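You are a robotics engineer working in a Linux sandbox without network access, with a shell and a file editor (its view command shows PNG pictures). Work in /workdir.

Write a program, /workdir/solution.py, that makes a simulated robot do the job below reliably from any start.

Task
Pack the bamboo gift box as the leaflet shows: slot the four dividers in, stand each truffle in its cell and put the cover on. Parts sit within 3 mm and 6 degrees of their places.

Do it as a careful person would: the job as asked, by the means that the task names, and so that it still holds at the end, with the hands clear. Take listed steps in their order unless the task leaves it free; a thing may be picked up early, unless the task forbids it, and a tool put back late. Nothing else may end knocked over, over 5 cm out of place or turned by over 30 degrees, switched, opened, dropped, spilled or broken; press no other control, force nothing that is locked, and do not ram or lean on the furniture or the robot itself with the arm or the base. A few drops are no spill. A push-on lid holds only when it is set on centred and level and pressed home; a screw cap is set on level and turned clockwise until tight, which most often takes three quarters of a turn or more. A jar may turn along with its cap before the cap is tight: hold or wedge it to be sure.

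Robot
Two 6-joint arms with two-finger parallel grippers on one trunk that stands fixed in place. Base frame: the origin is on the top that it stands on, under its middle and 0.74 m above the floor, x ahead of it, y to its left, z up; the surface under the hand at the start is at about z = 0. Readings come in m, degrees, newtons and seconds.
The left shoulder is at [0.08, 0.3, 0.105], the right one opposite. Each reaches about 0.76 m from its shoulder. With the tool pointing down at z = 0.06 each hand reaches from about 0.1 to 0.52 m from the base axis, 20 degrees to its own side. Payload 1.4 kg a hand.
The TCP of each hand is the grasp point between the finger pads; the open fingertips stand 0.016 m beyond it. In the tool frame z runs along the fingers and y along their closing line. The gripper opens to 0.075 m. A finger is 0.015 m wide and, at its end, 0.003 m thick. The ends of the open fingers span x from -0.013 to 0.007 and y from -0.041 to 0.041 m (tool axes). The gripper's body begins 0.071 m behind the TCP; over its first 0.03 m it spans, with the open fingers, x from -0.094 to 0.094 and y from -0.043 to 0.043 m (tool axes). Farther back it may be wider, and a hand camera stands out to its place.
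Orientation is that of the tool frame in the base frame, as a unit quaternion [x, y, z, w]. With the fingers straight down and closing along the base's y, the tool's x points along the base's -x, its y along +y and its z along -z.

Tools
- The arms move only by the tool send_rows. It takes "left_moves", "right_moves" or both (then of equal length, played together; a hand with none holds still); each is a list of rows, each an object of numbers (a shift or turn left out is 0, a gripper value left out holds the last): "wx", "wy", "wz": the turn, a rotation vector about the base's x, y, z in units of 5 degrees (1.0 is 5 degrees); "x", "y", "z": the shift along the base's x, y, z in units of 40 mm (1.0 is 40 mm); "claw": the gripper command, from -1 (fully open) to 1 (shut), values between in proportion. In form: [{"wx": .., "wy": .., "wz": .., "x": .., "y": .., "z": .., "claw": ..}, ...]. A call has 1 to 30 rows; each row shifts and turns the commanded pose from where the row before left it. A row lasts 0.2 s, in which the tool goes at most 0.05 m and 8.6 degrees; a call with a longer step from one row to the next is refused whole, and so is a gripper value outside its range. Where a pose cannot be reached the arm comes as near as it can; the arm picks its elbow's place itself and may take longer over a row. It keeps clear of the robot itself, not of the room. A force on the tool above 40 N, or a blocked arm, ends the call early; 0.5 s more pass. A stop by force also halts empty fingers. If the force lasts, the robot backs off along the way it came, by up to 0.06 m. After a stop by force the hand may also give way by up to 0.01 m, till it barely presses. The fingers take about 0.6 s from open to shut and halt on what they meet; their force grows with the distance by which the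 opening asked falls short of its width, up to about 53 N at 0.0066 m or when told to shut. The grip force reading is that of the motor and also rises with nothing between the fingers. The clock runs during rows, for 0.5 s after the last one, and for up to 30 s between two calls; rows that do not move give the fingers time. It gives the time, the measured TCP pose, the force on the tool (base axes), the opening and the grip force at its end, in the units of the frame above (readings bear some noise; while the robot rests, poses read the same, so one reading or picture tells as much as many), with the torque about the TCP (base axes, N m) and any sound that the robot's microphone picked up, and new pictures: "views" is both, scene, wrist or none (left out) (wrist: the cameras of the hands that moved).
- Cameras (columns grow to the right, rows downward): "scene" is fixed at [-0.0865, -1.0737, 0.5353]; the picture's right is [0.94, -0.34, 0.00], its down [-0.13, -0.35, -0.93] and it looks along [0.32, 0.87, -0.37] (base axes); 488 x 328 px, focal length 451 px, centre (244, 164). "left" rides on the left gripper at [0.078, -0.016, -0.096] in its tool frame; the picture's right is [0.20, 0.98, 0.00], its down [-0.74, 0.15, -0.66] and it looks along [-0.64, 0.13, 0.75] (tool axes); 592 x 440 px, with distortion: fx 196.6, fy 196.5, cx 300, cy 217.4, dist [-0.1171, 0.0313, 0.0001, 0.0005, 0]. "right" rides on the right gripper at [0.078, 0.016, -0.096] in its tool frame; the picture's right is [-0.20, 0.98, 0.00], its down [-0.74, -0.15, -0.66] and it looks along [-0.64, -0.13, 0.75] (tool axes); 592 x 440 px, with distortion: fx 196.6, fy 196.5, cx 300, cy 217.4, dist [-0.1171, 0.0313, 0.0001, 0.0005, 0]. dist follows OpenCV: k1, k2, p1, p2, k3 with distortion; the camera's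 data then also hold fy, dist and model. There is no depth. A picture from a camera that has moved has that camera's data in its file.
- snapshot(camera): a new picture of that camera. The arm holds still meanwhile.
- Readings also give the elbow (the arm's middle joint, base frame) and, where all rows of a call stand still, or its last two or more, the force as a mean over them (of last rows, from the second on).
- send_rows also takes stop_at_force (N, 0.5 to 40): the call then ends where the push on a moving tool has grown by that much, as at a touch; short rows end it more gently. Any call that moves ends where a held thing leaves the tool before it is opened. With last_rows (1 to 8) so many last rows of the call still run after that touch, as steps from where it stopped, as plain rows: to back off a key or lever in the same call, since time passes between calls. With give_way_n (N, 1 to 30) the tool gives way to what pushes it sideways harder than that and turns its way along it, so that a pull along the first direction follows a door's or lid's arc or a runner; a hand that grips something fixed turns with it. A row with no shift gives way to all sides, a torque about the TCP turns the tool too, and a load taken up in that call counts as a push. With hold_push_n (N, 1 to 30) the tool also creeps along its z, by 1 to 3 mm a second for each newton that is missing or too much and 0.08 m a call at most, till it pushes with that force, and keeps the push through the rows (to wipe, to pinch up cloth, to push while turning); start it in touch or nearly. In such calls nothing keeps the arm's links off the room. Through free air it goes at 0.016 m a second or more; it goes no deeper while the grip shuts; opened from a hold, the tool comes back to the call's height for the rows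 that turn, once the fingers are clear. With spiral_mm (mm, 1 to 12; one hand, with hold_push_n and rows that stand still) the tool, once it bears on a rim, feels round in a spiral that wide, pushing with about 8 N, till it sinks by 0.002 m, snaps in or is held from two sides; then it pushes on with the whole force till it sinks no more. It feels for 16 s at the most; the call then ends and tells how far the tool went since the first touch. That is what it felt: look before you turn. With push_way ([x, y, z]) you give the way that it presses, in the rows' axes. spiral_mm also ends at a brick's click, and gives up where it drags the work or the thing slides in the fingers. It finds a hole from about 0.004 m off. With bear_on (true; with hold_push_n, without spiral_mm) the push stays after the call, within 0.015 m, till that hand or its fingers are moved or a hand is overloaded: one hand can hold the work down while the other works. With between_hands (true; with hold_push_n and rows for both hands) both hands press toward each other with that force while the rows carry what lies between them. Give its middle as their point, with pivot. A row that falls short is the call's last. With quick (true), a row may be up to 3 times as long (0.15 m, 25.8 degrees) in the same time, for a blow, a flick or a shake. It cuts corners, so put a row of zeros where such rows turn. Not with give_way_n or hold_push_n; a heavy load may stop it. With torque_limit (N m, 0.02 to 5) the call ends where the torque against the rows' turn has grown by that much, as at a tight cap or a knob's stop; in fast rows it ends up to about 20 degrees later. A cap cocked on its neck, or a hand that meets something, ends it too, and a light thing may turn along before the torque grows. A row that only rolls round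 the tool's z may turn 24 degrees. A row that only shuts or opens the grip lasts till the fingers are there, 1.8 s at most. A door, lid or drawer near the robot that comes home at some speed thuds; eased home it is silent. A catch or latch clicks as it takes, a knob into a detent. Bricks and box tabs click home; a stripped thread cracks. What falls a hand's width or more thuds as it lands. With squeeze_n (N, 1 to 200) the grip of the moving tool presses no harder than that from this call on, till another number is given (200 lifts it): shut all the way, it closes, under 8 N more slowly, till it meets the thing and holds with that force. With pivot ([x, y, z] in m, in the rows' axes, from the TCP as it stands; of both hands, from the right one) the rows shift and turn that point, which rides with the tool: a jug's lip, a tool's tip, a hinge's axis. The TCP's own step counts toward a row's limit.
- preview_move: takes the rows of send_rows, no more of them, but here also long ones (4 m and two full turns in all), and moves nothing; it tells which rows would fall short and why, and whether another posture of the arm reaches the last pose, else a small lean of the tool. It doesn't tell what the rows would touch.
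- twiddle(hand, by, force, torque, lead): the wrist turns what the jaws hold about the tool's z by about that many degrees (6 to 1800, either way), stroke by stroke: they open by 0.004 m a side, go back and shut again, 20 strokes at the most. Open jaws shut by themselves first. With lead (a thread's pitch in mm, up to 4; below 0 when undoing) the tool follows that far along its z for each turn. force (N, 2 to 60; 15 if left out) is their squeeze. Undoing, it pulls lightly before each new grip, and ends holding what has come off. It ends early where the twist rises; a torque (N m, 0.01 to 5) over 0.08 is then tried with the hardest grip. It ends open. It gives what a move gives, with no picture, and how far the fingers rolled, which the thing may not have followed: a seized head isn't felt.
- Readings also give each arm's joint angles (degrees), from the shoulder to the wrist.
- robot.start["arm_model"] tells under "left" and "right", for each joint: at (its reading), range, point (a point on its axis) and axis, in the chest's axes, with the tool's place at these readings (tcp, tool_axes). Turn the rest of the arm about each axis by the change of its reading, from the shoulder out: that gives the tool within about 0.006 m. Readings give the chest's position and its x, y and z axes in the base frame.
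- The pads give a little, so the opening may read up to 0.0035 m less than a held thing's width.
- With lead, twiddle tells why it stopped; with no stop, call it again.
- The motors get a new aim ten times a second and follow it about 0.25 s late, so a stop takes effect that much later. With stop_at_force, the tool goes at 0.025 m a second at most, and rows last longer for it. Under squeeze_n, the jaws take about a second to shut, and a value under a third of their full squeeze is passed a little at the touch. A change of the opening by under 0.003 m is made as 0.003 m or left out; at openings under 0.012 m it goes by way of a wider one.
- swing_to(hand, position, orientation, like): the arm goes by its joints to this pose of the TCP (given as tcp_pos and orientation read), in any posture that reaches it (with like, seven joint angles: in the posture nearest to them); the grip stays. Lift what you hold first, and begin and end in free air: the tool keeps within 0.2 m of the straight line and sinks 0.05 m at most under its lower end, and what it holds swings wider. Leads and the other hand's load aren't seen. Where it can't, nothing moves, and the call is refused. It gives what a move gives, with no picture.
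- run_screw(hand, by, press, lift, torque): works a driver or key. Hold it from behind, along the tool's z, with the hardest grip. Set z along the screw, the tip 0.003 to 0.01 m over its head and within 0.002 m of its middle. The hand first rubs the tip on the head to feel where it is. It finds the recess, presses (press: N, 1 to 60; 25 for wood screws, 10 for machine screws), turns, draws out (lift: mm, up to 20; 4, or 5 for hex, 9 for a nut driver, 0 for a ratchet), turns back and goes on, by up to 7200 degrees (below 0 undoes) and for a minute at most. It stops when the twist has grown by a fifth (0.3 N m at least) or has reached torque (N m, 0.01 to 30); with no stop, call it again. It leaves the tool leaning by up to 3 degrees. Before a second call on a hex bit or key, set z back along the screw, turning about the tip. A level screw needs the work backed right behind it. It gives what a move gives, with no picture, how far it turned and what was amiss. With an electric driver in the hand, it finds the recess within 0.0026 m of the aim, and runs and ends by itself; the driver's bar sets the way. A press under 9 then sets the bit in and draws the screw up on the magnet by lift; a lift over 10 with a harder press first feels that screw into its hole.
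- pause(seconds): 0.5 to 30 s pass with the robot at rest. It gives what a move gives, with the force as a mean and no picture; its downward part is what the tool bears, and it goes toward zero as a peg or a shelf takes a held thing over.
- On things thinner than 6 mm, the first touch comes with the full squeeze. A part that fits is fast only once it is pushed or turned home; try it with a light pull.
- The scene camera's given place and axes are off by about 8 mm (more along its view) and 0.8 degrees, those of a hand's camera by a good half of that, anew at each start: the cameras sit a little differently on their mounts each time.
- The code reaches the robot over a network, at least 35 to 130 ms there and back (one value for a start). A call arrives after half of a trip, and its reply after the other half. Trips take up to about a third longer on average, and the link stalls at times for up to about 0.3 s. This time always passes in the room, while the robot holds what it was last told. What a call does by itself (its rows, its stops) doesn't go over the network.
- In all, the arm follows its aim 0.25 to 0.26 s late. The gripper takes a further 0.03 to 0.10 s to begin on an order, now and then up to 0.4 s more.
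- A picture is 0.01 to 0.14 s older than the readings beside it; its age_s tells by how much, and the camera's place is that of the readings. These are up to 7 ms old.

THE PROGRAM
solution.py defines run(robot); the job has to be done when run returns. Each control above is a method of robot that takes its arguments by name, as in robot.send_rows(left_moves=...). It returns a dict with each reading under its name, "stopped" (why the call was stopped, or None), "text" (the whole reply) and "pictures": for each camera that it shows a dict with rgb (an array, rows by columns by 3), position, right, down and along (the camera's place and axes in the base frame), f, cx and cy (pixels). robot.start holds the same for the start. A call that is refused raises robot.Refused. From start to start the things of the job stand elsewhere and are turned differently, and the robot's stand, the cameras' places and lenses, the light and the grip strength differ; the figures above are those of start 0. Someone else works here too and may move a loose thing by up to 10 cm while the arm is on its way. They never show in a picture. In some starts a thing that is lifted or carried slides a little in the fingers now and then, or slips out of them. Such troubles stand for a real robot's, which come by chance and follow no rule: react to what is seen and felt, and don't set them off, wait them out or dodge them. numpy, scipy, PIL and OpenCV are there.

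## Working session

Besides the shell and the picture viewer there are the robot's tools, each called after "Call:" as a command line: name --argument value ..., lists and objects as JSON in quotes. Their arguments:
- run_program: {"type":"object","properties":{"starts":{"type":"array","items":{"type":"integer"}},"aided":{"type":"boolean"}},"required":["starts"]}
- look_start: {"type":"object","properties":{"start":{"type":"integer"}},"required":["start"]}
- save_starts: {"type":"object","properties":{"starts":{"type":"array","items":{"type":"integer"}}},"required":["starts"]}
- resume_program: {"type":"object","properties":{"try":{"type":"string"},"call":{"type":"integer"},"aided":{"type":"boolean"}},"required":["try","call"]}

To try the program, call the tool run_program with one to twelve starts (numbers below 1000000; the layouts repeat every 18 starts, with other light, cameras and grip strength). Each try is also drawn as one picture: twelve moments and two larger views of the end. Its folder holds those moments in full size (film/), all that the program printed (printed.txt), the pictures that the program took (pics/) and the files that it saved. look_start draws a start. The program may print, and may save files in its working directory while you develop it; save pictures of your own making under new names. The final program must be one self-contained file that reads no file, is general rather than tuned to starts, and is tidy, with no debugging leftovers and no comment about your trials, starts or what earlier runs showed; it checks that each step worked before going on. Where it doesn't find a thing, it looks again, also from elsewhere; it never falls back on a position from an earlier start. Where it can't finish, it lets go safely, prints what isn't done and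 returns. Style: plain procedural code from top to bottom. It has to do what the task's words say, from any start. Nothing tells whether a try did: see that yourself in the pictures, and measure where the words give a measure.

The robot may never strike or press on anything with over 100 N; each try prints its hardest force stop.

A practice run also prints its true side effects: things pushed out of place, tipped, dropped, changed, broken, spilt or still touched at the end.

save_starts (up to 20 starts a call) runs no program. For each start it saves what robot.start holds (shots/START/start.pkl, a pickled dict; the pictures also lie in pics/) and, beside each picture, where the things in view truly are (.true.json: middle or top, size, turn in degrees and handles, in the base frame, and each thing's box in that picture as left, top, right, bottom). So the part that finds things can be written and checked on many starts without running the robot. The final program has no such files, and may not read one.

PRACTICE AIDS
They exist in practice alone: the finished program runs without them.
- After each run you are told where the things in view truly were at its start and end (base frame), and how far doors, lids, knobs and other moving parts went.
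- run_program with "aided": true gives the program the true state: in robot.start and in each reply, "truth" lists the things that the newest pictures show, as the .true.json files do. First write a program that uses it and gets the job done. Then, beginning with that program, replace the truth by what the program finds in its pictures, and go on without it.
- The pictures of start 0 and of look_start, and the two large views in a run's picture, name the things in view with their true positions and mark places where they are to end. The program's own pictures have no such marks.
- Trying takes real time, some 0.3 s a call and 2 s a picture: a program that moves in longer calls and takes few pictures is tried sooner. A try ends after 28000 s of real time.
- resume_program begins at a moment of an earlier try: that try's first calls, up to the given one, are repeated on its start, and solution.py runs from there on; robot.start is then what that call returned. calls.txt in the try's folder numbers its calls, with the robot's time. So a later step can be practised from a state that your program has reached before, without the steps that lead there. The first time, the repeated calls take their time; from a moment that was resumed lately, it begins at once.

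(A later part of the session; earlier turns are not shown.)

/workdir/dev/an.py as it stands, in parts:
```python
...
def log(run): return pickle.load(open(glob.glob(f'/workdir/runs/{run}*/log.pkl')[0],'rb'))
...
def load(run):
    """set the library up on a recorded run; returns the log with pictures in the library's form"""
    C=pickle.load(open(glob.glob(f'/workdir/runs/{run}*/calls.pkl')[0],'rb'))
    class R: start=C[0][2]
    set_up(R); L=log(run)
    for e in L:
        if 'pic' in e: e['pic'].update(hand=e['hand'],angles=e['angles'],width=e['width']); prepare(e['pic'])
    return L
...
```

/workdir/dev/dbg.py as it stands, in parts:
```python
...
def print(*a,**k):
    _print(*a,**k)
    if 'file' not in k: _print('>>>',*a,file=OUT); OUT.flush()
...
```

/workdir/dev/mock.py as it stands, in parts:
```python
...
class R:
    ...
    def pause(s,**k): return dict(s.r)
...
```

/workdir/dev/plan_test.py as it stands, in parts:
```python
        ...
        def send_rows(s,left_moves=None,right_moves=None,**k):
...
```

View /workdir/start0/pics/000_scene.png

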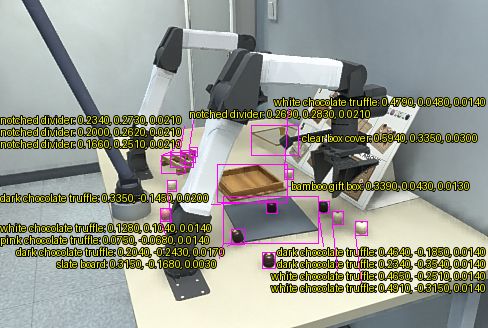

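```bash
cd /workdir; ls runs | tail -20; ls runs/013_start4 | head; cat tmp/pv.py tmp/seq.py tmp/v2.py tmp/tr.sh; python -c "
import pickle
L=pickle.load(open('runs/013_start4/log.pkl','rb'))
print(len(L)); 
for t in L[100]['truth']: print(t)
"
```

```text
002_start4
003_start4
004_start4
005_start12
005_start3
005_start6
006_start3
007_start3
008_start3
009_start22
009_start3
010_start23
011_start2
012_start2
013_start2
013_start3
013_start4
calls.pkl
calls.txt
film
film.png
log.pkl
pics
printed.txt
solution.py
trace.txt
# patches with the fit drawn: RUN:pic ...
exec(open('/workdir/dev/an.py').read())
ims=[]; cur=None
for a in sys.argv[1:]:
    run,ks=a.split(':'); L=load(run)
    for k in map(int,ks.split(',')):
        e=L[k]; p=e['pic']; ARMS[e['hand']]['eye']=e['eye']; mask_hand(p); WORLD['state']=e['state']
        who,kind,near,r=e['seen'][0]
        if who=='see_in_cell': WORLD.update({k:v for k,v in e['world'].items()}); loosen('box',.0007,.005); sight(p,'box')
        P=patch_at(p,near); im=np.ascontiguousarray(cv2.resize((np.clip(P['colours']*.8,0,1)**.8*255).astype(np.uint8),None,fx=2,fy=2))
        if r:
            for q in contour(P,r['middle'],r['axis'])[0][::2]: cv2.circle(im,(int(q[0]*2+1),int(q[1]*2+1)),1,(0,160,0),-1)
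            q=in_patch(P,r['middle']+DOT*r['axis']); cv2.circle(im,(int(q[0]*2+1),int(q[1]*2+1)),1,(0,255,255),-1)
        cv2.putText(im,f"{k} {tilt_of(r['axis'])/DEG if r else -1:.0f}",(4,14),0,.5,(255,0,0)); ims.append(im)
while len(ims)%5: ims.append(ims[0]*0)
cv2.imwrite('/workdir/tmp/m.png',np.vstack([np.hstack(ims[i:i+5]) for i in range(0,len(ims),5)])[...,::-1])
exec(open('/workdir/dev/an.py').read())
L=load(sys.argv[1]); kind=sys.argv[4]
for k in range(int(sys.argv[2]),int(sys.argv[3])+1):
    e=L[k]; WORLD['state']=(L[k+1] if k+1<len(L) else e)['state']
    T=e['truth']; b=[t for t in T if 'gift' in t['name']]; 
    if not b: continue
    b=b[0]; B=shift(*b['centre'][:2],0,yaw_of(place_of('box'))+wrap(b['yaw']*DEG-yaw_of(place_of('box')),np.pi/2))
    tool=inv(place_of('box'))@e['tool']
    c=[(apply(inv(B),t['centre']),t['tilt']) for t in T if kind in t['name']]
    if not c: continue
    c,tilt=min(c,key=lambda c:norm(c[0]-tool[:3,3]))
    print(k,e['tag'][:9],'t',e['time'],'w%.1f'%(e['width']*1e3),'tool',tool[:3,3]*1e3,'yaw%.0f'%(yaw_of(tool@twist([0,0,0,0,np.pi,0]))/DEG),'true',c*1e3,tilt,'inhand',apply(inv(tool),c)*1e3,b['centre'][:2],b['yaw'])
exec(open('/workdir/dev/an.py').read())
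L=load(sys.argv[1]); ims=[]
for k in map(int,sys.argv[2:]):
    e=L[k]; p=e['pic']; WORLD['state']=e['state']; ARMS[e['hand']]['eye']=e['eye']; mask_hand(p)
    im=cv2.resize(masked(p)[0:300,190:410],None,fx=1.8,fy=1.8,interpolation=cv2.INTER_CUBIC); cv2.putText(im,f"{k} {e['tag']} t{e['time']}",(4,14),0,.5,(255,0,0)); ims.append(im)
while len(ims)%4: ims.append(ims[0]*0)
cv2.imwrite('/workdir/tmp/m.png',np.vstack([np.hstack(ims[i:i+4]) for i in range(0,len(ims),4)])[...,::-1])
#!/bin/sh
# compact trace: RUN from to
grep -v "track n" /workdir/runs/$1/trace.txt | awk -v a=$2 -v b=$3 '/^t[0-9]/{t=substr($1,2)+0} t>=a&&t<=b' | sed -E 's/miss \[ *([-0-9.]+) +([-0-9.]+) +([-0-9.]+)[^]]*\]/m\1,\2,\3/; s/F\[[^,]*,[^,]*, /Fz/; s/ +/ /g; s/(left|right) x/x/' | cut -c1-120
136
{'name': 'bamboo gift box', 'centre': [0.323, 0.081, 0.013], 'size': [0.176, 0.176, 0.026], 'yaw': -89.0, 'tilt': 0, 'foot_top_z': [0.0, 0.026]}
{'name': 'notched divider', 'centre': [0.323, 0.057, 0.017], 'size': [0.151, 0.003, 0.018], 'yaw': -179.0, 'tilt': 2, 'foot_top_z': [0.008, 0.026]}
{'name': 'notched divider', 'centre': [0.323, 0.106, 0.017], 'size': [0.151, 0.003, 0.018], 'yaw': -179.0, 'tilt': 0, 'foot_top_z': [0.008, 0.026]}
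{'name': 'notched divider', 'centre': [0.347, 0.084, 0.028], 'size': [0.151, 0.003, 0.018], 'yaw': 91.0, 'tilt': 175, 'foot_top_z': [0.013, 0.044]}
{'name': 'notched divider', 'centre': [0.299, 0.08, 0.017], 'size': [0.151, 0.003, 0.018], 'yaw': 90.0, 'tilt': 180, 'foot_top_z': [0.008, 0.026]}
{'name': 'dark chocolate truffle', 'centre': [0.461, 0.044, 0.014], 'size': [0.027, 0.027, 0.028], 'yaw': 67.0, 'tilt': 0, 'foot_top_z': [0.0, 0.028]}
{'name': 'dark chocolate truffle', 'centre': [0.404, -0.067, 0.014], 'size': [0.027, 0.027, 0.028], 'yaw': -96.0, 'tilt': 0, 'foot_top_z': [0.0, 0.028]}
{'name': 'dark chocolate truffle', 'centre': [0.447, 0.149, 0.014], 'size': [0.027, 0.027, 0.028], 'yaw': 149.0, 'tilt': 0, 'foot_top_z': [0.0, 0.028]}
{'name': 'dark chocolate truffle', 'centre': [0.159, 0.016, 0.014], 'size': [0.027, 0.027, 0.028], 'yaw': 40.0, 'tilt': 0, 'foot_top_z': [0.0, 0.028]}
{'name': 'white chocolate truffle', 'centre': [0.213, -0.176, 0.02], 'size': [0.027, 0.027, 0.028], 'yaw': -133.0, 'tilt': 0, 'foot_top_z': [0.006, 0.034]}
{'name': 'white chocolate truffle', 'centre': [0.309, -0.29, 0.02], 'size': [0.027, 0.027, 0.028], 'yaw': -139.0, 'tilt': 0, 'foot_top_z': [0.006, 0.034]}
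{'name': 'white chocolate truffle', 'centre': [0.343, -0.045, 0.014], 'size': [0.027, 0.027, 0.028], 'yaw': -93.0, 'tilt': 0, 'foot_top_z': [0.0, 0.028]}
{'name': 'white chocolate truffle', 'centre': [0.324, 0.032, 0.022], 'size': [0.027, 0.027, 0.028], 'yaw': 60.0, 'tilt': 0, 'foot_top_z': [0.008, 0.036]}
{'name': 'pink chocolate truffle', 'centre': [0.47, -0.021, 0.014], 'size': [0.027, 0.027, 0.028], 'yaw': -24.0, 'tilt': 0, 'foot_top_z': [0.0, 0.028]}
{'name': 'clear box cover', 'centre': [0.533, 0.431, 0.03], 'size': [0.168, 0.168, 0.06], 'yaw': 179.0, 'tilt': 0, 'foot_top_z': [0.0, 0.06]}
{'name': 'slate board', 'centre': [0.278, -0.215, 0.003], 'size': [0.19, 0.19, 0.006], 'yaw': -103.0, 'tilt': 0, 'foot_top_z': [0.0, 0.006]}
```

```bash
cd /workdir; grep -n "grip" runs/013_start4/trace.txt | head -30; sed -n 222,236p runs/013_start4/calls.txt | cut -c1-200; grep -h "grip.* 0 ->" runs/013_start*/trace.txt | awk '{print $7,$9}' | tr '\n' ';'; cat runs/013_start2/printed.txt | tail -20
```

```text
32:t64.1 c35 grip left 20 -> 19.1 force 0.1
39:t71.1 c43 grip left 0 -> 2.2 force 54.4
64:t97.7 c76 grip left 16 -> 15.1 force 0.1
71:t108.5 c83 grip left 20 -> 19.1 force 0.0
78:t114.1 c90 grip left 0 -> 2.2 force 54.1
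97:t135.2 c115 grip left 16 -> 15.1 force 0.1
104:t145.8 c122 grip left 20 -> 19.1 force 0.1
109:t150.2 c127 grip left 0 -> 2.2 force 53.9
138:t180.2 c162 grip left 16 -> 15.1 force 0.0
145:t192.2 c169 grip left 20 -> 19.4 force 0.1
150:t196.7 c174 grip left 0 -> 2.2 force 54.2
175:t225.7 c206 grip left 16 -> 15.1 force 0.1
181:t238.2 c214 grip right 42 -> 41.0 force 0.0
187:t245.9 c221 grip right 42 -> 41.0 force 0.1
194:t254.0 c231 grip right 0 -> 25.6 force 2.0
217:t283.9 c266 grip right 32 -> 31.3 force 0.1
224:t292.5 c274 grip right 42 -> 41.4 force 0.0
229:t298.6 c281 grip right 42 -> 41.4 force 0.0
236:t306.5 c291 grip right 0 -> 24.5 force 5.0
259:t337.5 c327 grip right 32 -> 31.7 force 0.0
266:t343.9 c335 grip right 42 -> 41.8 force 0.0
273:t355.8 c349 grip right 0 -> 24.5 force 4.3
288:t374.9 c369 grip right 32 -> 31.7 force 0.1
292:t377.6 c372 grip right 0 -> 25.2 force 2.5
297:t384.9 c381 grip right 32 -> 31.0 force 0.0
301:t387.8 c384 grip right 0 -> 23.8 force 7.8
308:t394.3 c393 grip right 32 -> 31.0 force 0.1
222 247.1 s send_rows
223 247.1 s snapshot
224 247.8 s preview_move
225 247.8 s preview_move
226 248.9 s send_rows
227 249.0 s snapshot
228 250.9 s send_rows
229 251.8 s send_rows
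230 251.9 s snapshot
231 254.0 s send_rows
232 254.0 s snapshot
233 255.6 s send_rows
234 256.8 s send_rows
235 259.5 s send_rows
236 259.6 s snapshot
2.1 59.0;2.1 58.9;2.0 58.9;2.1 58.8;22.4 5.6;22.6 5.2;23.9 6.5;24.5 3.3;21.7 16.2;21.9 4.4;24.1 5.7;24.2 4.9;23.4 8.1;0.0 8.0;24.5 2.8;21.9 15.5;23.6 5.3;2.0 52.0;2.2 51.6;2.2 52.6;2.2 51.9;24.0 5.2;23.5 6.2;24.3 3.9;24.0 7.4;24.0 6.8;24.8 3.6;25.0 2.5;23.5 6.6;23.8 6.6;23.5 7.1;23.2 7.0;23.0 6.8;23.2 17.0;25.0 2.3;23.8 7.4;21.3 17.4;24.0 6.8;24.8 4.0;25.3 2.8;24.8 3.4;2.2 54.4;2.2 54.1;2.2 53.9;2.2 54.2;25.6 2.0;24.5 5.0;24.5 4.3;25.2 2.5;23.8 7.8;Trouble: the right hand has no proper hold
Trouble: a white truffle isn't where it was
Trouble: the box is not to be seen
Trouble: the left hand doesn't get to a truffle
Trouble: the left hand met something
Trouble: there is no way to take the white truffle
GAVE UP there is no way to take the white truffle
done 4 1 None
```

```bash
cd /workdir; cat > solution.py <<'EOF'
import numpy as np
def claw(w): return float(np.clip(1-(w-0.7)/37.5,-1,1))
def run(robot):
    def g(w,sq,rows=2):
        r=robot.send_rows(right_moves=[{"claw":claw(w)}]*rows,squeeze_n=sq); return round(r["right_grip_width"]*1e3,1),r["right_gripper_force"]
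    for w,sq,op in ((25,200,42),(24.5,200,42),(24,200,42),(24,200,32),(24,3.5,42),(24,3.5,32),(23,3.5,32),(23,3.5,42),(22,3,32),(22,2,32),(0,2,32),(0,3.5,32)):
        out=[]
        for k in range(7):
            g(op,200); out.append(g(w,sq))
        r=robot.pause(seconds=2)
        print(w,sq,op,out,round(r["right_grip_width"]*1e3,1),r["right_gripper_force"])
    g(42,200)
EOF
```

```text
(no output)
```

Call:
resume_program --try "013_start4" --call 230 --aided true

```text
start 4: the program ran to its end; ended at 500 s after 181 calls; force stops 0; side effects: cb white3 broken; picture: runs/014_start4/film.png
truly, at the start (base frame, m): bamboo gift box middle [0.323, 0.081, 0.013], turned -89.0 degrees; notched divider middle [0.225, 0.321, 0.021], turned -94.0 degrees; notched divider middle [0.261, 0.319, 0.021], turned -94.0 degrees; notched divider middle [0.297, 0.316, 0.021], turned -94.0 degrees; notched divider middle [0.333, 0.314, 0.021], turned -94.0 degrees; dark chocolate truffle middle [0.461, 0.044, 0.014], turned 67.0 degrees; dark chocolate truffle middle [0.404, -0.067, 0.014], turned -96.0 degrees; dark chocolate truffle middle [0.447, 0.149, 0.014], turned 149.0 degrees; dark chocolate truffle middle [0.159, 0.016, 0.014], turned 40.0 degrees; white chocolate truffle middle [0.213, -0.176, 0.02], turned -133.0 degrees; white chocolate truffle middle [0.309, -0.29, 0.02], turned -139.0 degrees; white chocolate truffle middle [0.343, -0.045, 0.014], turned -93.0 degrees; pink chocolate truffle middle [0.47, -0.021, 0.014], turned -24.0 degrees; clear box cover middle [0.533, 0.431, 0.03], turned 179.0 degrees; divider stand middle [0.279, 0.318, 0.01], turned -94.0 degrees; slate board middle [0.278, -0.215, 0.003], turned -103.0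 degrees
truly, at the end (base frame, m): bamboo gift box middle [0.323, 0.081, 0.013], turned -89.0 degrees; notched divider middle [0.323, 0.056, 0.017], turned -179.0 degrees; notched divider middle [0.323, 0.106, 0.017], turned -179.0 degrees; notched divider middle [0.347, 0.084, 0.028], turned 91.0 degrees; notched divider middle [0.299, 0.08, 0.017], turned 90.0 degrees; dark chocolate truffle middle [0.461, 0.044, 0.014], turned 67.0 degrees; dark chocolate truffle middle [0.404, -0.067, 0.014], turned -96.0 degrees; dark chocolate truffle middle [0.447, 0.149, 0.014], turned 149.0 degrees; dark chocolate truffle middle [0.159, 0.016, 0.014], turned 40.0 degrees; white chocolate truffle middle [0.213, -0.176, 0.02], turned -133.0 degrees; white chocolate truffle middle [0.309, -0.29, 0.02], turned -139.0 degrees; white chocolate truffle middle [0.343, -0.045, 0.014], turned -93.0 degrees; white chocolate truffle middle [0.214, -0.237, 0.02], turned 66.0 degrees; pink chocolate truffle middle [0.47, -0.021, 0.014], turned -24.0 degrees; clear box cover middle [0.533, 0.431, 0.03], turned 179.0 degrees; slate board middle [0.278, -0.215, 0.003], turned -103.0 degrees
25 200 42 [(24.8, 4.8), (24.5, 0.1), (24.5, 0.2), (24.5, 0.1), (24.5, 0.1), (24.5, 0.0), (24.5, 0.1)] 24.5 0.1
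24.5 200 42 [(23.4, 0.0), (23.4, 0.1), (23.4, 0.0), (23.4, 0.0), (23.4, 0.1), (23.4, 0.0), (23.4, 0.1)] 23.4 0.0
24 200 42 [(23.4, 0.0), (23.4, 0.0), (23.4, 0.0), (23.4, 0.2), (23.4, 0.2), (23.4, 0.0), (23.4, 0.1)] 23.4 0.1
24 200 32 [(23.4, 0.1), (23.4, 0.2), (23.4, 0.0), (23.4, 0.0), (23.4, 0.1), (23.4, 0.0), (23.4, 0.0)] 23.4 0.0
24 3.5 42 [(23.8, 0.1), (23.8, 0.0), (23.0, 0.2), (23.0, 0.0), (23.0, 0.0), (23.4, 0.0), (23.4, 0.1)] 23.4 0.0
24 3.5 32 [(24.5, 0.1), (24.5, 0.2), (24.5, 0.0), (24.5, 0.1), (24.5, 0.1), (24.5, 0.1), (24.5, 0.1)] 24.5 0.0
23 3.5 32 [(22.3, 0.2), (21.6, 1.2), (22.0, 1.5), (22.0, 0.3), (21.2, 1.9), (21.6, 1.4), (21.6, 0.6)] 21.6 0.6
23 3.5 42 [(21.2, 2.8), (23.0, 0.1), (23.0, 0.0), (23.0, 0.1), (23.0, 0.0), (23.0, 0.2), (23.0, 0.0)] 23.0 0.1
22 3 32 [(21.6, 1.0), (20.5, 6.0), (21.6, 0.9), (20.2, 7.1), (20.5, 6.6), (20.5, 5.0), (21.6, 1.2)] 21.6 1.1
22 2 32 [(20.2, 7.3), (21.6, 1.5), (20.5, 5.4), (22.0, 1.3), (20.2, 6.9), (21.6, 1.4), (22.0, 1.0)] 21.2 0.0
0 2 32 [(18.7, 2.7), (18.7, 4.1), (18.0, 6.4), (18.7, 3.5), (19.1, 1.7), (18.7, 3.9), (18.0, 6.2)] 18.0 6.5
0 3.5 32 [(18.7, 3.2), (18.4, 5.9), (18.7, 3.5), (18.4, 3.7), (19.1, 2.1), (18.0, 6.4), (18.7, 3.1)] 18.7 3.1
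```

```bash
cd /workdir; ls runs/014_start4 runs/014_start4/film; for s in 2 3; do echo start $s; grep -E "grip .* (0|32|42) ->|Trouble" runs/013_start$s/trace.txt | cut -c1-70 | tail -n +1 | awk '{printf "%s | ", $0} END{print ""}' | sed -E 's/grip (left|right) //g; s/force /F/g'; done
```

```text
runs/014_start4:
calls.txt
film
film.png
pics
printed.txt
solution.py

runs/014_start4/film:
00_0s.png
01_27s.png
02_70s.png
03_89s.png
04_114s.png
05_145s.png
06_180s.png
07_229s.png
08_286s.png
09_336s.png
10_415s.png
11_500s.png
start 2
t73.1 c43 0 -> 2.1 F59.0 | t106.5 c77 0 -> 2.1 F58.9 | t140.3 c112 0 -> 2.0 F58.9 | t173.0 c148 0 -> 2.1 F58.8 | t210.9 c188 42 -> 41.0 F0.1 | t224.5 c204 0 -> 22.4 F5.6 | t248.9 c231 32 -> 31.6 F0.0 | t251.9 c234 0 -> 22.6 F5.2 | t259.6 c243 32 -> 31.6 F0.0 | t269.7 c297 42 -> 41.6 F0.1 | t278.7 c341 0 -> 23.9 F6.5 | t301.9 c363 32 -> 30.9 F0.0 | t304.5 c366 0 -> 24.5 F3.3 | t309.6 c372 32 -> 31.5 F0.0 | t312.7 c375 0 -> 21.7 F16.2 | t319.4 c383 32 -> 31.1 F0.1 | t322.3 c386 0 -> 21.9 F4.4 | t326.0 c391 32 -> 30.9 F0.1 | t335.8 c401 42 -> 40.9 F0.1 | t342.9 c410 0 -> 24.1 F5.7 | t355.3 c423 32 -> 31.2 F0.1 | t365.3 c431 42 -> 41.3 F0.1 | t374.3 c438 42 -> 41.3 F0.1 | t384.1 c450 0 -> 24.2 F4.9 | t407.1 c474 32 -> 30.8 F0.1 | t416.8 c486 42 -> 40.8 F0.1 | t426.0 c497 0 -> 23.4 F8.1 | t481.2 c551 32 -> 30.9 F0.1 | t490.6 c559 42 -> 40.9 F0.0 | t520.7 c594 0 -> 0.0 F8.0 | >>> Trouble: the right hand has no proper hold | t529.2 c601 42 -> 40.0 F0.2 | >>> Trouble: a white truffle isn't where it was | t538.8 c610 42 -> 40.0 F0.0 | t548.6 c622 0 -> 24.5 F2.8 | >>> Trouble: the box is not to be seen | t599.0 c666 42 -> 41.1 F0.0 | t607.3 c676 0 -> 21.9 F15.5 | t625.5 c691 32 -> 31.7 F0.0 | t636.6 c699 42 -> 41.7 F0.2 | >>> Trouble: the left hand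 doesn't get to a truffle | t658.5 c727 42 -> 41.7 F0.1 | t672.8 c744 0 -> 23.6 F5.3 | >>> Trouble: the left hand met something | t733.3 c800 42 -> 40.8 F0.0 | >>> Trouble: there is no way to take the white truffle | 
start 3
t71.9 c44 0 -> 2.0 F52.0 | t114.5 c90 0 -> 2.2 F51.6 | t151.6 c129 0 -> 2.2 F52.6 | t192.9 c172 0 -> 2.2 F51.9 | t236.8 c219 42 -> 41.0 F0.1 | t245.6 c230 0 -> 24.0 F5.2 | t264.7 c250 32 -> 31.0 F0.0 | t276.0 c258 42 -> 41.0 F0.1 | t286.2 c271 0 -> 23.5 F6.2 | t297.3 c281 42 -> 41.5 F0.1 | t304.8 c288 42 -> 41.5 F0.1 | t311.4 c295 42 -> 41.5 F0.1 | t319.1 c305 0 -> 24.3 F3.9 | t327.4 c315 42 -> 41.0 F0.2 | t334.7 c322 42 -> 41.3 F0.0 | t341.4 c329 42 -> 41.3 F0.1 | t350.3 c340 0 -> 24.0 F7.4 | t367.7 c360 32 -> 31.0 F0.0 | t370.2 c363 0 -> 24.0 F6.8 | t380.2 c377 32 -> 31.0 F0.0 | t382.9 c380 0 -> 24.8 F3.6 | t391.9 c392 32 -> 31.8 F0.1 | t394.6 c395 0 -> 25.0 F2.5 | t399.4 c401 32 -> 31.0 F0.1 | t402.2 c404 0 -> 23.5 F6.6 | t409.4 c411 42 -> 41.5 F0.1 | t417.6 c421 0 -> 23.8 F6.6 | t431.1 c435 32 -> 31.8 F0.1 | t433.8 c438 0 -> 23.5 F7.1 | t436.4 c441 32 -> 31.5 F0.1 | t439.7 c444 0 -> 23.2 F7.0 | t446.2 c452 32 -> 31.2 F0.0 | t449.5 c455 0 -> 23.0 F6.8 | t454.4 c462 32 -> 31.0 F0.0 | t462.3 c472 42 -> 41.0 F0.1 | t473.0 c488 0 -> 23.2 F17.0 | >>> Trouble: the right hand doesn't get to its place at the box | t527.3 c539 42 -> 40.5 F0.1 | t535.3 c549 0 -> 25.0 F2.3 | t568.0 c586 32 -> 31.0 F0.0 | t577.2 c594 42 -> 41.0 F0.0 | t585.2 c604 0 -> 23.8 F7.4 | t610.6 c633 32 -> 30.7 F0.0 | t620.1 c641 42 -> 40.8 F0.0 | >>> Trouble: a white truffle isn't where it was | t636.6 c658 42 -> 40.8 F0.1 | t649.9 c673 0 -> 21.3 F17.4 | t661.6 c686 32 -> 32.0 F0.1 | t669.3 c694 42 -> 41.0 F0.0 | t686.1 c703 42 -> 41.3 F0.0 | t693.5 c712 0 -> 24.0 F6.8 | t707.4 c727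 32 -> 31.0 F0.0 | t763.0 c765 32 -> 31.0 F0.1 | t770.8 c772 32 -> 31.0 F0.0 | t779.0 c784 0 -> 24.8 F4.0 | t793.9 c799 32 -> 31.8 F0.0 | t796.6 c802 0 -> 25.3 F2.8 | t812.1 c821 32 -> 31.2 F0.0 | t814.8 c824 0 -> 24.8 F3.4 | t819.4 c829 32 -> 31.8 F0.0 | t825.9 c837 32 -> 31.8 F0.0 | >>> Trouble: there is no way to take the white truffle | >>> Trouble: there is no way to take the white truffle | >>> Trouble: there is no way to take the white truffle | >>> Trouble: there is no way to take the white truffle | 
```

View /workdir/runs/014_start4/film.png

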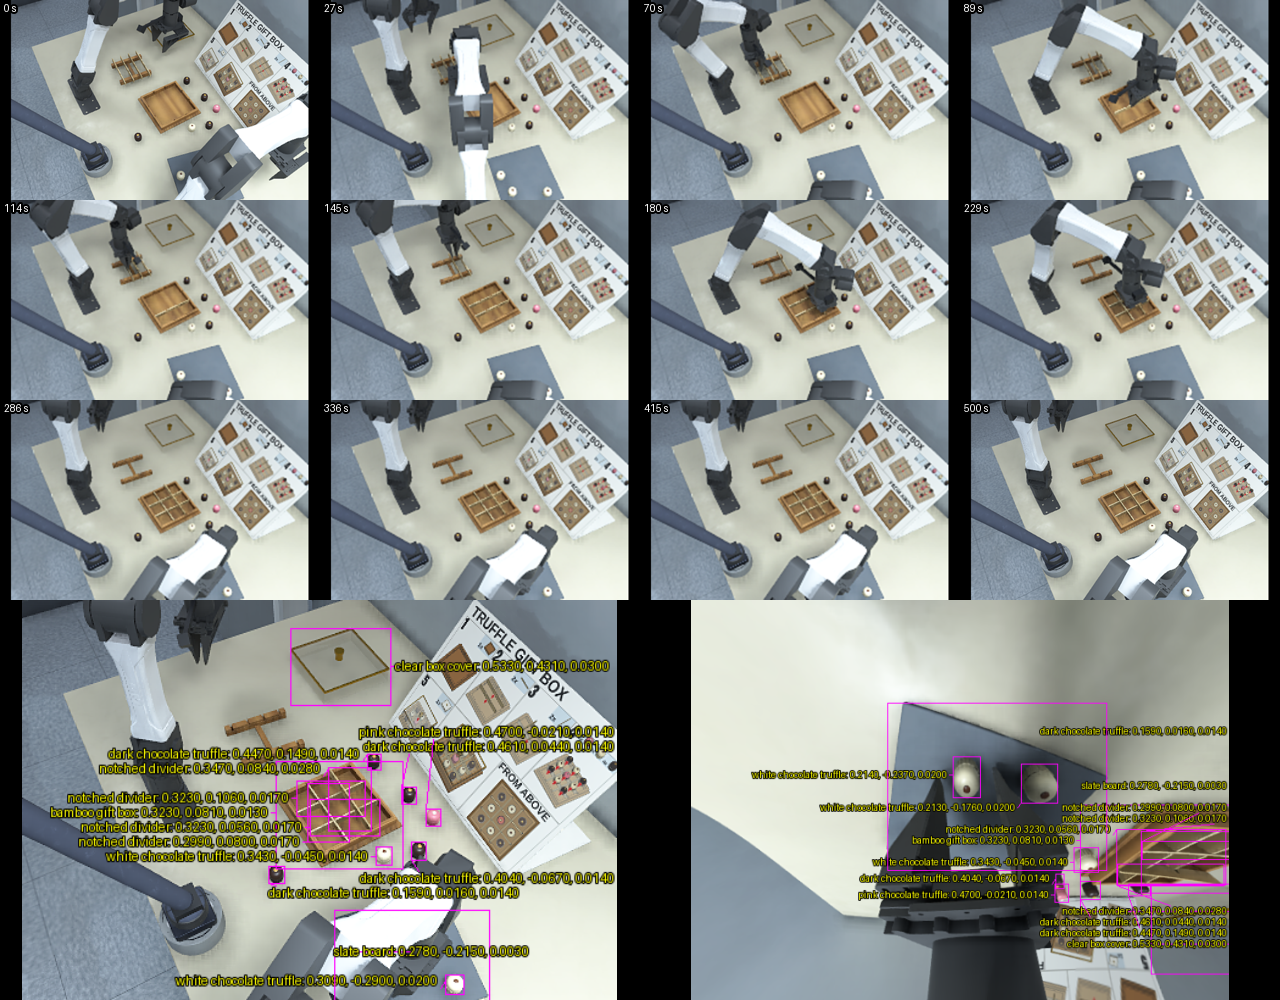

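```bash
cd /workdir; cat > solution.py <<'EOF'
import numpy as np
def claw(w): return float(np.clip(1-(w-0.7)/37.5,-1,1))
def run(robot):
    def g(w,sq,rows=2):
        r=robot.send_rows(right_moves=[{"claw":claw(w)}]*rows,squeeze_n=sq); return round(r["right_grip_width"]*1e3,1),r["right_gripper_force"]
    def p():
        r=robot.pause(seconds=3); return round(r["right_grip_width"]*1e3,1),r["right_gripper_force"]
    for w in (26,25.5,25,25,24.7,24.4,24.4,24.4,24.1,24.1,24.1,25,25.5):
        print(w,g(34,200),g(w+3.2,200),g(w,200),p())
    g(42,200)
EOF
```

```text
(no output)
```

Call:
resume_program --try "013_start4" --call 230 --aided true

```text
start 4: the program ran to its end; ended at 342 s after 53 calls; force stops 0; side effects: none; picture: runs/015_start4/film.png
truly, at the start (base frame, m): bamboo gift box middle [0.323, 0.081, 0.013], turned -89.0 degrees; notched divider middle [0.225, 0.321, 0.021], turned -94.0 degrees; notched divider middle [0.261, 0.319, 0.021], turned -94.0 degrees; notched divider middle [0.297, 0.316, 0.021], turned -94.0 degrees; notched divider middle [0.333, 0.314, 0.021], turned -94.0 degrees; dark chocolate truffle middle [0.461, 0.044, 0.014], turned 67.0 degrees; dark chocolate truffle middle [0.404, -0.067, 0.014], turned -96.0 degrees; dark chocolate truffle middle [0.447, 0.149, 0.014], turned 149.0 degrees; dark chocolate truffle middle [0.159, 0.016, 0.014], turned 40.0 degrees; white chocolate truffle middle [0.213, -0.176, 0.02], turned -133.0 degrees; white chocolate truffle middle [0.309, -0.29, 0.02], turned -139.0 degrees; white chocolate truffle middle [0.343, -0.045, 0.014], turned -93.0 degrees; pink chocolate truffle middle [0.47, -0.021, 0.014], turned -24.0 degrees; clear box cover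 middle [0.533, 0.431, 0.03], turned 179.0 degrees; divider stand middle [0.279, 0.318, 0.01], turned -94.0 degrees; slate board middle [0.278, -0.215, 0.003], turned -103.0 degrees
truly, at the end (base frame, m): bamboo gift box middle [0.323, 0.081, 0.013], turned -89.0 degrees; notched divider middle [0.323, 0.056, 0.017], turned -179.0 degrees; notched divider middle [0.323, 0.106, 0.017], turned -179.0 degrees; notched divider middle [0.347, 0.084, 0.028], turned 91.0 degrees; notched divider middle [0.299, 0.08, 0.017], turned 90.0 degrees; dark chocolate truffle middle [0.461, 0.044, 0.014], turned 67.0 degrees; dark chocolate truffle middle [0.404, -0.067, 0.014], turned -96.0 degrees; dark chocolate truffle middle [0.447, 0.149, 0.014], turned 149.0 degrees; dark chocolate truffle middle [0.159, 0.016, 0.014], turned 40.0 degrees; white chocolate truffle middle [0.213, -0.176, 0.02], turned -133.0 degrees; white chocolate truffle middle [0.309, -0.29, 0.02], turned -139.0 degrees; white chocolate truffle middle [0.343, -0.045, 0.014], turned -93.0 degrees; white chocolate truffle middle [0.217, -0.237, 0.02], turned 77.0 degrees; pink chocolate truffle middle [0.47, -0.021, 0.014], turned -24.0 degrees; clear box cover middle [0.533, 0.431, 0.03], turned 179.0 degrees; slate board middle [0.278, -0.215, 0.003], turned -103.0 degrees
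26 (33.1, 0.1) (29.2, 0.0) (25.6, 2.0) (25.6, 2.1)
25.5 (33.5, 0.0) (28.4, 0.1) (24.8, 3.2) (24.8, 2.7)
25 (33.1, 0.0) (28.1, 0.0) (24.8, 4.1) (24.8, 4.3)
25 (33.8, 0.1) (27.7, 0.0) (24.1, 7.0) (24.1, 6.7)
24.7 (33.1, 0.0) (27.4, 0.1) (24.1, 9.4) (24.1, 9.1)
24.4 (33.1, 0.1) (27.0, 0.0) (24.1, 8.9) (24.1, 8.4)
24.4 (33.1, 0.0) (27.0, 0.0) (24.1, 8.5) (24.1, 8.8)
24.4 (33.1, 0.1) (27.0, 0.1) (24.1, 8.6) (24.1, 8.3)
24.1 (33.1, 0.0) (27.0, 0.0) (24.5, 6.9) (24.5, 6.4)
24.1 (33.1, 0.1) (26.3, 0.5) (24.1, 8.9) (24.1, 9.4)
24.1 (33.1, 0.1) (27.0, 0.1) (24.5, 6.4) (24.5, 6.9)
25 (33.1, 0.0) (27.4, 0.0) (24.8, 3.8) (24.8, 3.0)
25.5 (32.8, 0.1) (28.1, 0.0) (23.8, 12.9) (23.8, 13.3)
```

```bash
cd /workdir; cat > solution.py <<'EOF'
import numpy as np
def claw(w): return float(np.clip(1-w/37.5,-1,1))
def run(robot):
    T=[0]
    def g(w,sq,rows=2):
        r=robot.send_rows(right_moves=[{"claw":claw(w)}]*rows,squeeze_n=sq); T.append(r["time_s"]); return "%.1f/%.1f"%(r["right_grip_width"]*1e3,r["right_gripper_force"])
    for w,op in ((23.5,41),(23.5,31),(23,41),(23,31),(22.5,41),(22.5,31)):
        out=[]
        for k in range(16):
            g(op+(k%4)*.7,200); out.append(g(w,3))
        print(w,op,'dt%.1f'%(T[-1]-T[-2]),*out)
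    g(42,200)
EOF
```

```text
(no output)
```

Call:
resume_program --try "013_start4" --call 230 --aided true

```text
start 4: the program ran to its end; ended at 518 s after 193 calls; force stops 0; side effects: cb white3 broken; picture: runs/016_start4/film.png
truly, at the start (base frame, m): bamboo gift box middle [0.323, 0.081, 0.013], turned -89.0 degrees; notched divider middle [0.225, 0.321, 0.021], turned -94.0 degrees; notched divider middle [0.261, 0.319, 0.021], turned -94.0 degrees; notched divider middle [0.297, 0.316, 0.021], turned -94.0 degrees; notched divider middle [0.333, 0.314, 0.021], turned -94.0 degrees; dark chocolate truffle middle [0.461, 0.044, 0.014], turned 67.0 degrees; dark chocolate truffle middle [0.404, -0.067, 0.014], turned -96.0 degrees; dark chocolate truffle middle [0.447, 0.149, 0.014], turned 149.0 degrees; dark chocolate truffle middle [0.159, 0.016, 0.014], turned 40.0 degrees; white chocolate truffle middle [0.213, -0.176, 0.02], turned -133.0 degrees; white chocolate truffle middle [0.309, -0.29, 0.02], turned -139.0 degrees; white chocolate truffle middle [0.343, -0.045, 0.014], turned -93.0 degrees; pink chocolate truffle middle [0.47, -0.021, 0.014], turned -24.0 degrees; clear box cover middle [0.533, 0.431, 0.03], turned 179.0 degrees; divider stand middle [0.279, 0.318, 0.01], turned -94.0 degrees; slate board middle [0.278, -0.215, 0.003], turned -103.0 degrees
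truly, at the end (base frame, m): bamboo gift box middle [0.323, 0.081, 0.013], turned -89.0 degrees; notched divider middle [0.323, 0.056, 0.017], turned -179.0 degrees; notched divider middle [0.323, 0.106, 0.017], turned -179.0 degrees; notched divider middle [0.347, 0.084, 0.028], turned 91.0 degrees; notched divider middle [0.299, 0.08, 0.017], turned 90.0 degrees; dark chocolate truffle middle [0.461, 0.044, 0.014], turned 67.0 degrees; dark chocolate truffle middle [0.404, -0.067, 0.014], turned -96.0 degrees; dark chocolate truffle middle [0.447, 0.149, 0.014], turned 149.0 degrees; dark chocolate truffle middle [0.159, 0.016, 0.014], turned 40.0 degrees; white chocolate truffle middle [0.213, -0.176, 0.02], turned -133.0 degrees; white chocolate truffle middle [0.309, -0.29, 0.02], turned -139.0 degrees; white chocolate truffle middle [0.343, -0.045, 0.014], turned -93.0 degrees; white chocolate truffle middle [0.214, -0.237, 0.02], turned 64.0 degrees; pink chocolate truffle middle [0.47, -0.021, 0.014], turned -24.0 degrees; clear box cover middle [0.533, 0.431, 0.03], turned 179.0 degrees; slate board middle [0.278, -0.215, 0.003], turned -103.0 degrees
23.5 41 dt2.7 24.5/6.2 23.8/0.0 21.6/0.1 21.6/0.0 22.7/0.1 23.8/0.1 21.6/0.1 23.8/0.1 22.7/0.0 23.8/0.0 23.8/0.2 21.6/0.1 22.7/0.0 23.8/0.1 21.6/0.1 21.6/0.0
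23.5 31 dt1.3 23.8/0.0 22.7/0.1 22.7/0.1 22.7/0.1 23.8/0.1 23.0/0.1 22.0/0.0 23.0/0.2 23.8/0.1 22.0/0.0 22.0/0.0 23.0/0.0 22.0/0.0 22.0/0.0 22.0/0.1 23.0/0.1
23 41 dt2.0 23.0/0.1 23.8/0.1 23.8/0.1 22.0/0.1 23.0/0.1 23.8/0.1 21.2/0.6 21.2/0.6 23.4/0.1 23.8/0.1 21.6/0.1 22.7/0.1 23.0/0.0 23.8/0.1 22.0/0.0 22.0/0.0
23 31 dt1.3 23.8/0.0 23.0/0.0 22.0/0.1 23.0/0.0 21.2/0.5 21.2/0.1 22.3/0.1 23.4/0.0 21.2/0.8 21.6/0.6 22.3/0.1 21.6/0.8 23.4/0.1 21.6/0.1 23.8/0.1 21.6/0.1
22.5 41 dt2.0 22.7/0.0 20.9/1.6 21.2/1.2 22.3/0.1 20.9/1.7 21.2/1.3 21.2/0.2 22.3/0.0 23.0/0.1 23.0/0.1 21.2/0.5 22.3/0.1 23.4/0.1 20.9/1.8 21.2/1.4 22.0/0.1
22.5 31 dt1.3 21.2/0.7 22.3/0.1 23.0/0.2 23.0/0.1 22.3/0.0 21.6/0.3 22.3/0.0 23.4/0.1 21.6/0.1 21.6/0.4 22.7/0.0 20.9/1.1 21.2/1.1 22.0/0.2 22.0/0.0 23.0/0.0
```

```bash
cd /workdir; sed -n '231,420p' runs/014_start4/calls.txt | awk '{d=$2-p; p=$2; printf "%.1f ", d} END{print ""}' | fold -w 200; cat > solution.py <<'EOF'
import numpy as np
def claw(w): return float(np.clip(1-w/37.5,-1,1))
def run(robot):
    def g(ws,**k):
        m=[{"claw":claw(w)} for w in ws]
        r=robot.send_rows(right_moves=m,left_moves=m,**k); return np.array([r["left_grip_width"],r["right_grip_width"]])*1e3
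    f=lambda a:' '.join('%.1f'%x for x in np.ravel(a))
    print('small steps from 28 (left right left right ...)')
    for d in (0.5,1,1.4,1.6,2,2.5,2.9):
        out=[]
        for k in range(3):
            g([40]); a=g([28]); b=g([28-d]); c=g([28-d]); out.append(np.r_[a[0],b[0],c[0]])
        print(d,'|'.join(f(o) for o in out))
    for d in (3.05,3.3,4,5,6.2,10):
        out=[]
        for k in range(12):
            g([41]); g([24.6+d]); out.append(g([24.6]))
        print(d,f(out))
    for n in (2,4,8):
        out=[]
        for k in range(8):
            g([41]); g([32]); out.append(g(np.linspace(32,24.6,n+1)[1:]))
        print('ramp',n,f(out))
EOF
```

```text
252.9 1.1 1.2 1.5 1.1 1.2 1.1 1.1 1.2 1.1 1.2 1.1 1.2 1.1 2.6 1.1 1.1 1.2 1.1 1.2 1.1 1.1 1.2 1.2 1.1 1.1 1.2 1.1 1.2 2.5 1.6 1.1 1.4 1.1 1.2 1.1 1.1 1.3 1.1 1.2 1.1 1.2 1.1 1.1 2.6 1.1 1.0 1.1 1.0 1.
1 1.2 0.9 1.2 1.1 1.1 1.0 1.3 1.4 1.1 2.6 1.1 1.8 1.1 1.7 1.2 1.9 1.2 1.7 1.2 1.9 1.1 1.8 1.1 1.8 2.5 1.2 1.3 1.2 1.3 1.1 1.4 1.1 1.4 1.1 1.4 0.9 1.4 1.1 1.5 2.6 0.9 1.1 1.0 1.3 1.2 1.3 1.2 1.3 1.1 1.
4 1.1 1.4 1.1 1.6 2.5 1.1 2.0 1.1 1.8 1.1 1.8 1.1 2.1 1.2 1.7 1.1 1.8 1.1 1.8 2.5 1.0 1.3 1.0 1.3 1.1 1.4 1.1 1.4 1.1 1.1 1.3 1.3 1.1 1.4 2.5 1.0 1.4 1.1 1.4 1.1 1.4 1.1 1.4 0.9 1.4 1.2 1.3 1.2 1.3 2.
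5 1.0 1.7 1.2 1.7 1.1 2.3 1.1 1.8 1.1 1.8 1.1 1.8 1.1 2.2 2.6 1.1 1.8 1.1 2.3 1.1 1.8 1.1 1.8 1.1 1.7 1.0 2.4 1.2 1.7 2.6 1.1 
```

Call:
run_program --starts '[4]' --aided true

```text
start 4: the program ran to its end; ended at 366 s after 372 calls; force stops 0; side effects: none; picture: runs/017_start4/film.png
truly, at the start (base frame, m): bamboo gift box middle [0.323, 0.081, 0.013], turned -89.0 degrees; notched divider middle [0.225, 0.321, 0.021], turned -94.0 degrees; notched divider middle [0.261, 0.319, 0.021], turned -94.0 degrees; notched divider middle [0.297, 0.316, 0.021], turned -94.0 degrees; notched divider middle [0.333, 0.314, 0.021], turned -94.0 degrees; dark chocolate truffle middle [0.461, 0.044, 0.014], turned 67.0 degrees; dark chocolate truffle middle [0.404, -0.067, 0.014], turned -96.0 degrees; dark chocolate truffle middle [0.447, 0.149, 0.014], turned 149.0 degrees; dark chocolate truffle middle [0.159, 0.016, 0.014], turned 40.0 degrees; white chocolate truffle middle [0.213, -0.176, 0.02], turned -133.0 degrees; white chocolate truffle middle [0.309, -0.29, 0.02], turned -139.0 degrees; white chocolate truffle middle [0.343, -0.045, 0.014], turned -93.0 degrees; pink chocolate truffle middle [0.47, -0.021, 0.014], turned -24.0 degrees; clear box cover middle [0.533, 0.431, 0.03], turned 179.0 degrees; divider stand middle [0.279, 0.318, 0.01], turned -94.0 degrees; slate board middle [0.278, -0.215, 0.003], turned -103.0 degrees
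truly, at the end (base frame, m): bamboo gift box middle [0.323, 0.081, 0.013], turned -89.0 degrees; notched divider middle [0.225, 0.321, 0.021], turned -94.0 degrees; notched divider middle [0.261, 0.319, 0.021], turned -94.0 degrees; notched divider middle [0.297, 0.316, 0.021], turned -94.0 degrees; notched divider middle [0.333, 0.314, 0.021], turned -94.0 degrees; dark chocolate truffle middle [0.461, 0.044, 0.014], turned 67.0 degrees; dark chocolate truffle middle [0.404, -0.067, 0.014], turned -96.0 degrees; dark chocolate truffle middle [0.447, 0.149, 0.014], turned 149.0 degrees; dark chocolate truffle middle [0.159, 0.016, 0.014], turned 40.0 degrees; white chocolate truffle middle [0.213, -0.176, 0.02], turned -133.0 degrees; white chocolate truffle middle [0.309, -0.29, 0.02], turned -139.0 degrees; white chocolate truffle middle [0.343, -0.045, 0.014], turned -93.0 degrees; pink chocolate truffle middle [0.47, -0.021, 0.014], turned -24.0 degrees; clear box cover middle [0.533, 0.431, 0.03], turned 179.0 degrees; divider stand middle [0.279, 0.318, 0.01], turned -94.0 degrees; slate board middle [0.278, -0.215, 0.003], turned -103.0 degrees
small steps from 28 (left right left right ...)
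0.5 28.1 28.1 28.1|28.1 28.1 28.1|28.1 28.1 28.1
1 28.1 28.1 28.1|28.1 28.1 28.1|28.1 28.1 28.1
1.4 28.1 28.1 28.1|28.1 28.1 28.1|28.1 28.1 28.1
1.6 28.1 28.1 28.1|28.1 28.1 28.1|28.1 28.1 28.1
2 28.1 24.8 24.8|28.1 24.8 24.8|28.1 24.8 24.8
2.5 28.1 24.8 24.8|28.1 24.8 24.8|28.1 24.8 24.8
2.9 28.1 24.8 24.8|28.1 24.8 24.8|28.1 24.8 24.8
3.05 24.8 24.8 24.8 24.8 24.8 24.8 24.8 24.8 24.8 24.8 24.8 24.8 24.8 24.8 24.8 24.8 24.8 24.8 24.8 24.8 24.8 24.8 24.8 24.8
3.3 24.8 24.8 24.8 24.8 24.8 24.8 24.8 24.8 24.8 24.8 24.8 24.8 24.8 24.8 24.8 24.8 24.8 24.8 24.8 24.8 24.8 24.8 24.8 24.8
4 24.8 24.8 24.8 24.8 24.8 24.8 24.8 24.8 24.8 24.8 24.8 24.8 24.8 24.8 24.8 24.8 24.8 24.8 24.8 24.8 24.8 24.8 24.8 24.8
5 24.8 24.8 24.8 24.8 24.8 24.8 24.8 24.8 24.8 24.8 24.8 24.8 24.8 24.8 24.8 24.8 24.8 24.8 24.8 24.8 24.8 24.8 24.8 24.8
6.2 24.8 24.8 24.8 24.8 24.8 24.8 24.8 24.8 24.8 24.8 24.8 24.8 24.8 24.8 24.8 24.8 24.8 24.8 24.8 24.8 24.8 24.8 24.8 24.8
10 24.8 24.8 24.8 24.8 24.8 24.8 24.8 24.8 24.8 24.8 24.8 24.8 24.8 24.8 24.8 24.8 24.8 24.8 24.8 24.8 24.8 24.8 24.8 24.8
ramp 2 24.8 24.8 24.8 25.2 24.8 25.2 24.8 24.1 24.8 24.1 24.8 24.8 24.8 24.8 24.8 24.8
ramp 4 24.8 24.8 24.8 26.3 24.8 24.1 24.8 24.1 24.8 26.3 24.8 26.3 24.8 26.3 24.8 26.3
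ramp 8 25.9 26.3 25.9 26.3 25.9 26.3 25.9 26.3 25.9 26.3 25.9 26.3 25.9 26.3 25.9 26.3
```

```bash
cd /workdir; cat > solution.py <<'EOF'
import numpy as np
def claw(w): return float(np.clip(1-w/37.5,-1,1))
def run(robot):
    def g(w):
        r=robot.send_rows(right_moves=[{"claw":claw(w)}]); return "%.1f/%.1f"%(r["right_grip_width"]*1e3,r["right_gripper_force"])
    for w in (25.8,25.2,24.6,24.0):
        out=[]
        for k in range(12):
            if k%4==0: g(41); g(32)
            a=g(w+3.1); out.append(g(w))
        print(w,a,*out)
    g(42)
EOF
```

```text
(no output)
```

Call:
resume_program --try "013_start4" --call 230 --aided true

```text
start 4: the program ran to its end; ended at 376 s after 121 calls; force stops 0; side effects: cb white3 broken; picture: runs/018_start4/film.png
truly, at the start (base frame, m): bamboo gift box middle [0.323, 0.081, 0.013], turned -89.0 degrees; notched divider middle [0.225, 0.321, 0.021], turned -94.0 degrees; notched divider middle [0.261, 0.319, 0.021], turned -94.0 degrees; notched divider middle [0.297, 0.316, 0.021], turned -94.0 degrees; notched divider middle [0.333, 0.314, 0.021], turned -94.0 degrees; dark chocolate truffle middle [0.461, 0.044, 0.014], turned 67.0 degrees; dark chocolate truffle middle [0.404, -0.067, 0.014], turned -96.0 degrees; dark chocolate truffle middle [0.447, 0.149, 0.014], turned 149.0 degrees; dark chocolate truffle middle [0.159, 0.016, 0.014], turned 40.0 degrees; white chocolate truffle middle [0.213, -0.176, 0.02], turned -133.0 degrees; white chocolate truffle middle [0.309, -0.29, 0.02], turned -139.0 degrees; white chocolate truffle middle [0.343, -0.045, 0.014], turned -93.0 degrees; pink chocolate truffle middle [0.47, -0.021, 0.014], turned -24.0 degrees; clear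 box cover middle [0.533, 0.431, 0.03], turned 179.0 degrees; divider stand middle [0.279, 0.318, 0.01], turned -94.0 degrees; slate board middle [0.278, -0.215, 0.003], turned -103.0 degrees
truly, at the end (base frame, m): bamboo gift box middle [0.323, 0.081, 0.013], turned -89.0 degrees; notched divider middle [0.323, 0.056, 0.017], turned -179.0 degrees; notched divider middle [0.323, 0.106, 0.017], turned -179.0 degrees; notched divider middle [0.347, 0.084, 0.028], turned 91.0 degrees; notched divider middle [0.299, 0.08, 0.017], turned 90.0 degrees; dark chocolate truffle middle [0.461, 0.044, 0.014], turned 67.0 degrees; dark chocolate truffle middle [0.404, -0.067, 0.014], turned -96.0 degrees; dark chocolate truffle middle [0.447, 0.149, 0.014], turned 149.0 degrees; dark chocolate truffle middle [0.159, 0.016, 0.014], turned 40.0 degrees; white chocolate truffle middle [0.213, -0.176, 0.02], turned -133.0 degrees; white chocolate truffle middle [0.309, -0.29, 0.02], turned -139.0 degrees; white chocolate truffle middle [0.343, -0.045, 0.014], turned -93.0 degrees; white chocolate truffle middle [0.214, -0.238, 0.02], turned 64.0 degrees; pink chocolate truffle middle [0.47, -0.021, 0.014], turned -24.0 degrees; clear box cover middle [0.533, 0.431, 0.03], turned 179.0 degrees; slate board middle [0.278, -0.215, 0.003], turned -103.0 degrees
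25.8 29.2/0.1 25.9/0.6 24.5/5.8 25.6/1.3 25.9/0.8 25.9/1.2 26.3/1.2 24.5/5.9 25.6/1.3 25.9/0.9 25.9/1.1 26.3/0.6 24.5/5.8
25.2 28.1/0.0 24.5/6.3 25.6/1.9 24.1/6.7 25.6/1.8 24.5/6.9 24.8/0.0 24.8/0.2 24.8/0.0 24.8/0.0 24.8/0.0 24.8/0.0 24.8/0.1
24.6 28.1/0.0 24.8/0.1 24.8/0.0 24.8/0.1 24.8/0.0 24.8/0.0 24.8/0.1 24.8/0.1 24.8/0.2 24.8/0.0 24.8/0.0 24.8/0.1 24.8/0.1
24.0 27.0/0.0 23.8/0.0 23.8/0.1 23.8/0.0 23.8/0.0 23.8/0.1 23.8/0.0 23.8/0.1 23.8/0.1 23.8/0.0 23.8/0.1 23.8/0.1 23.8/0.1
```

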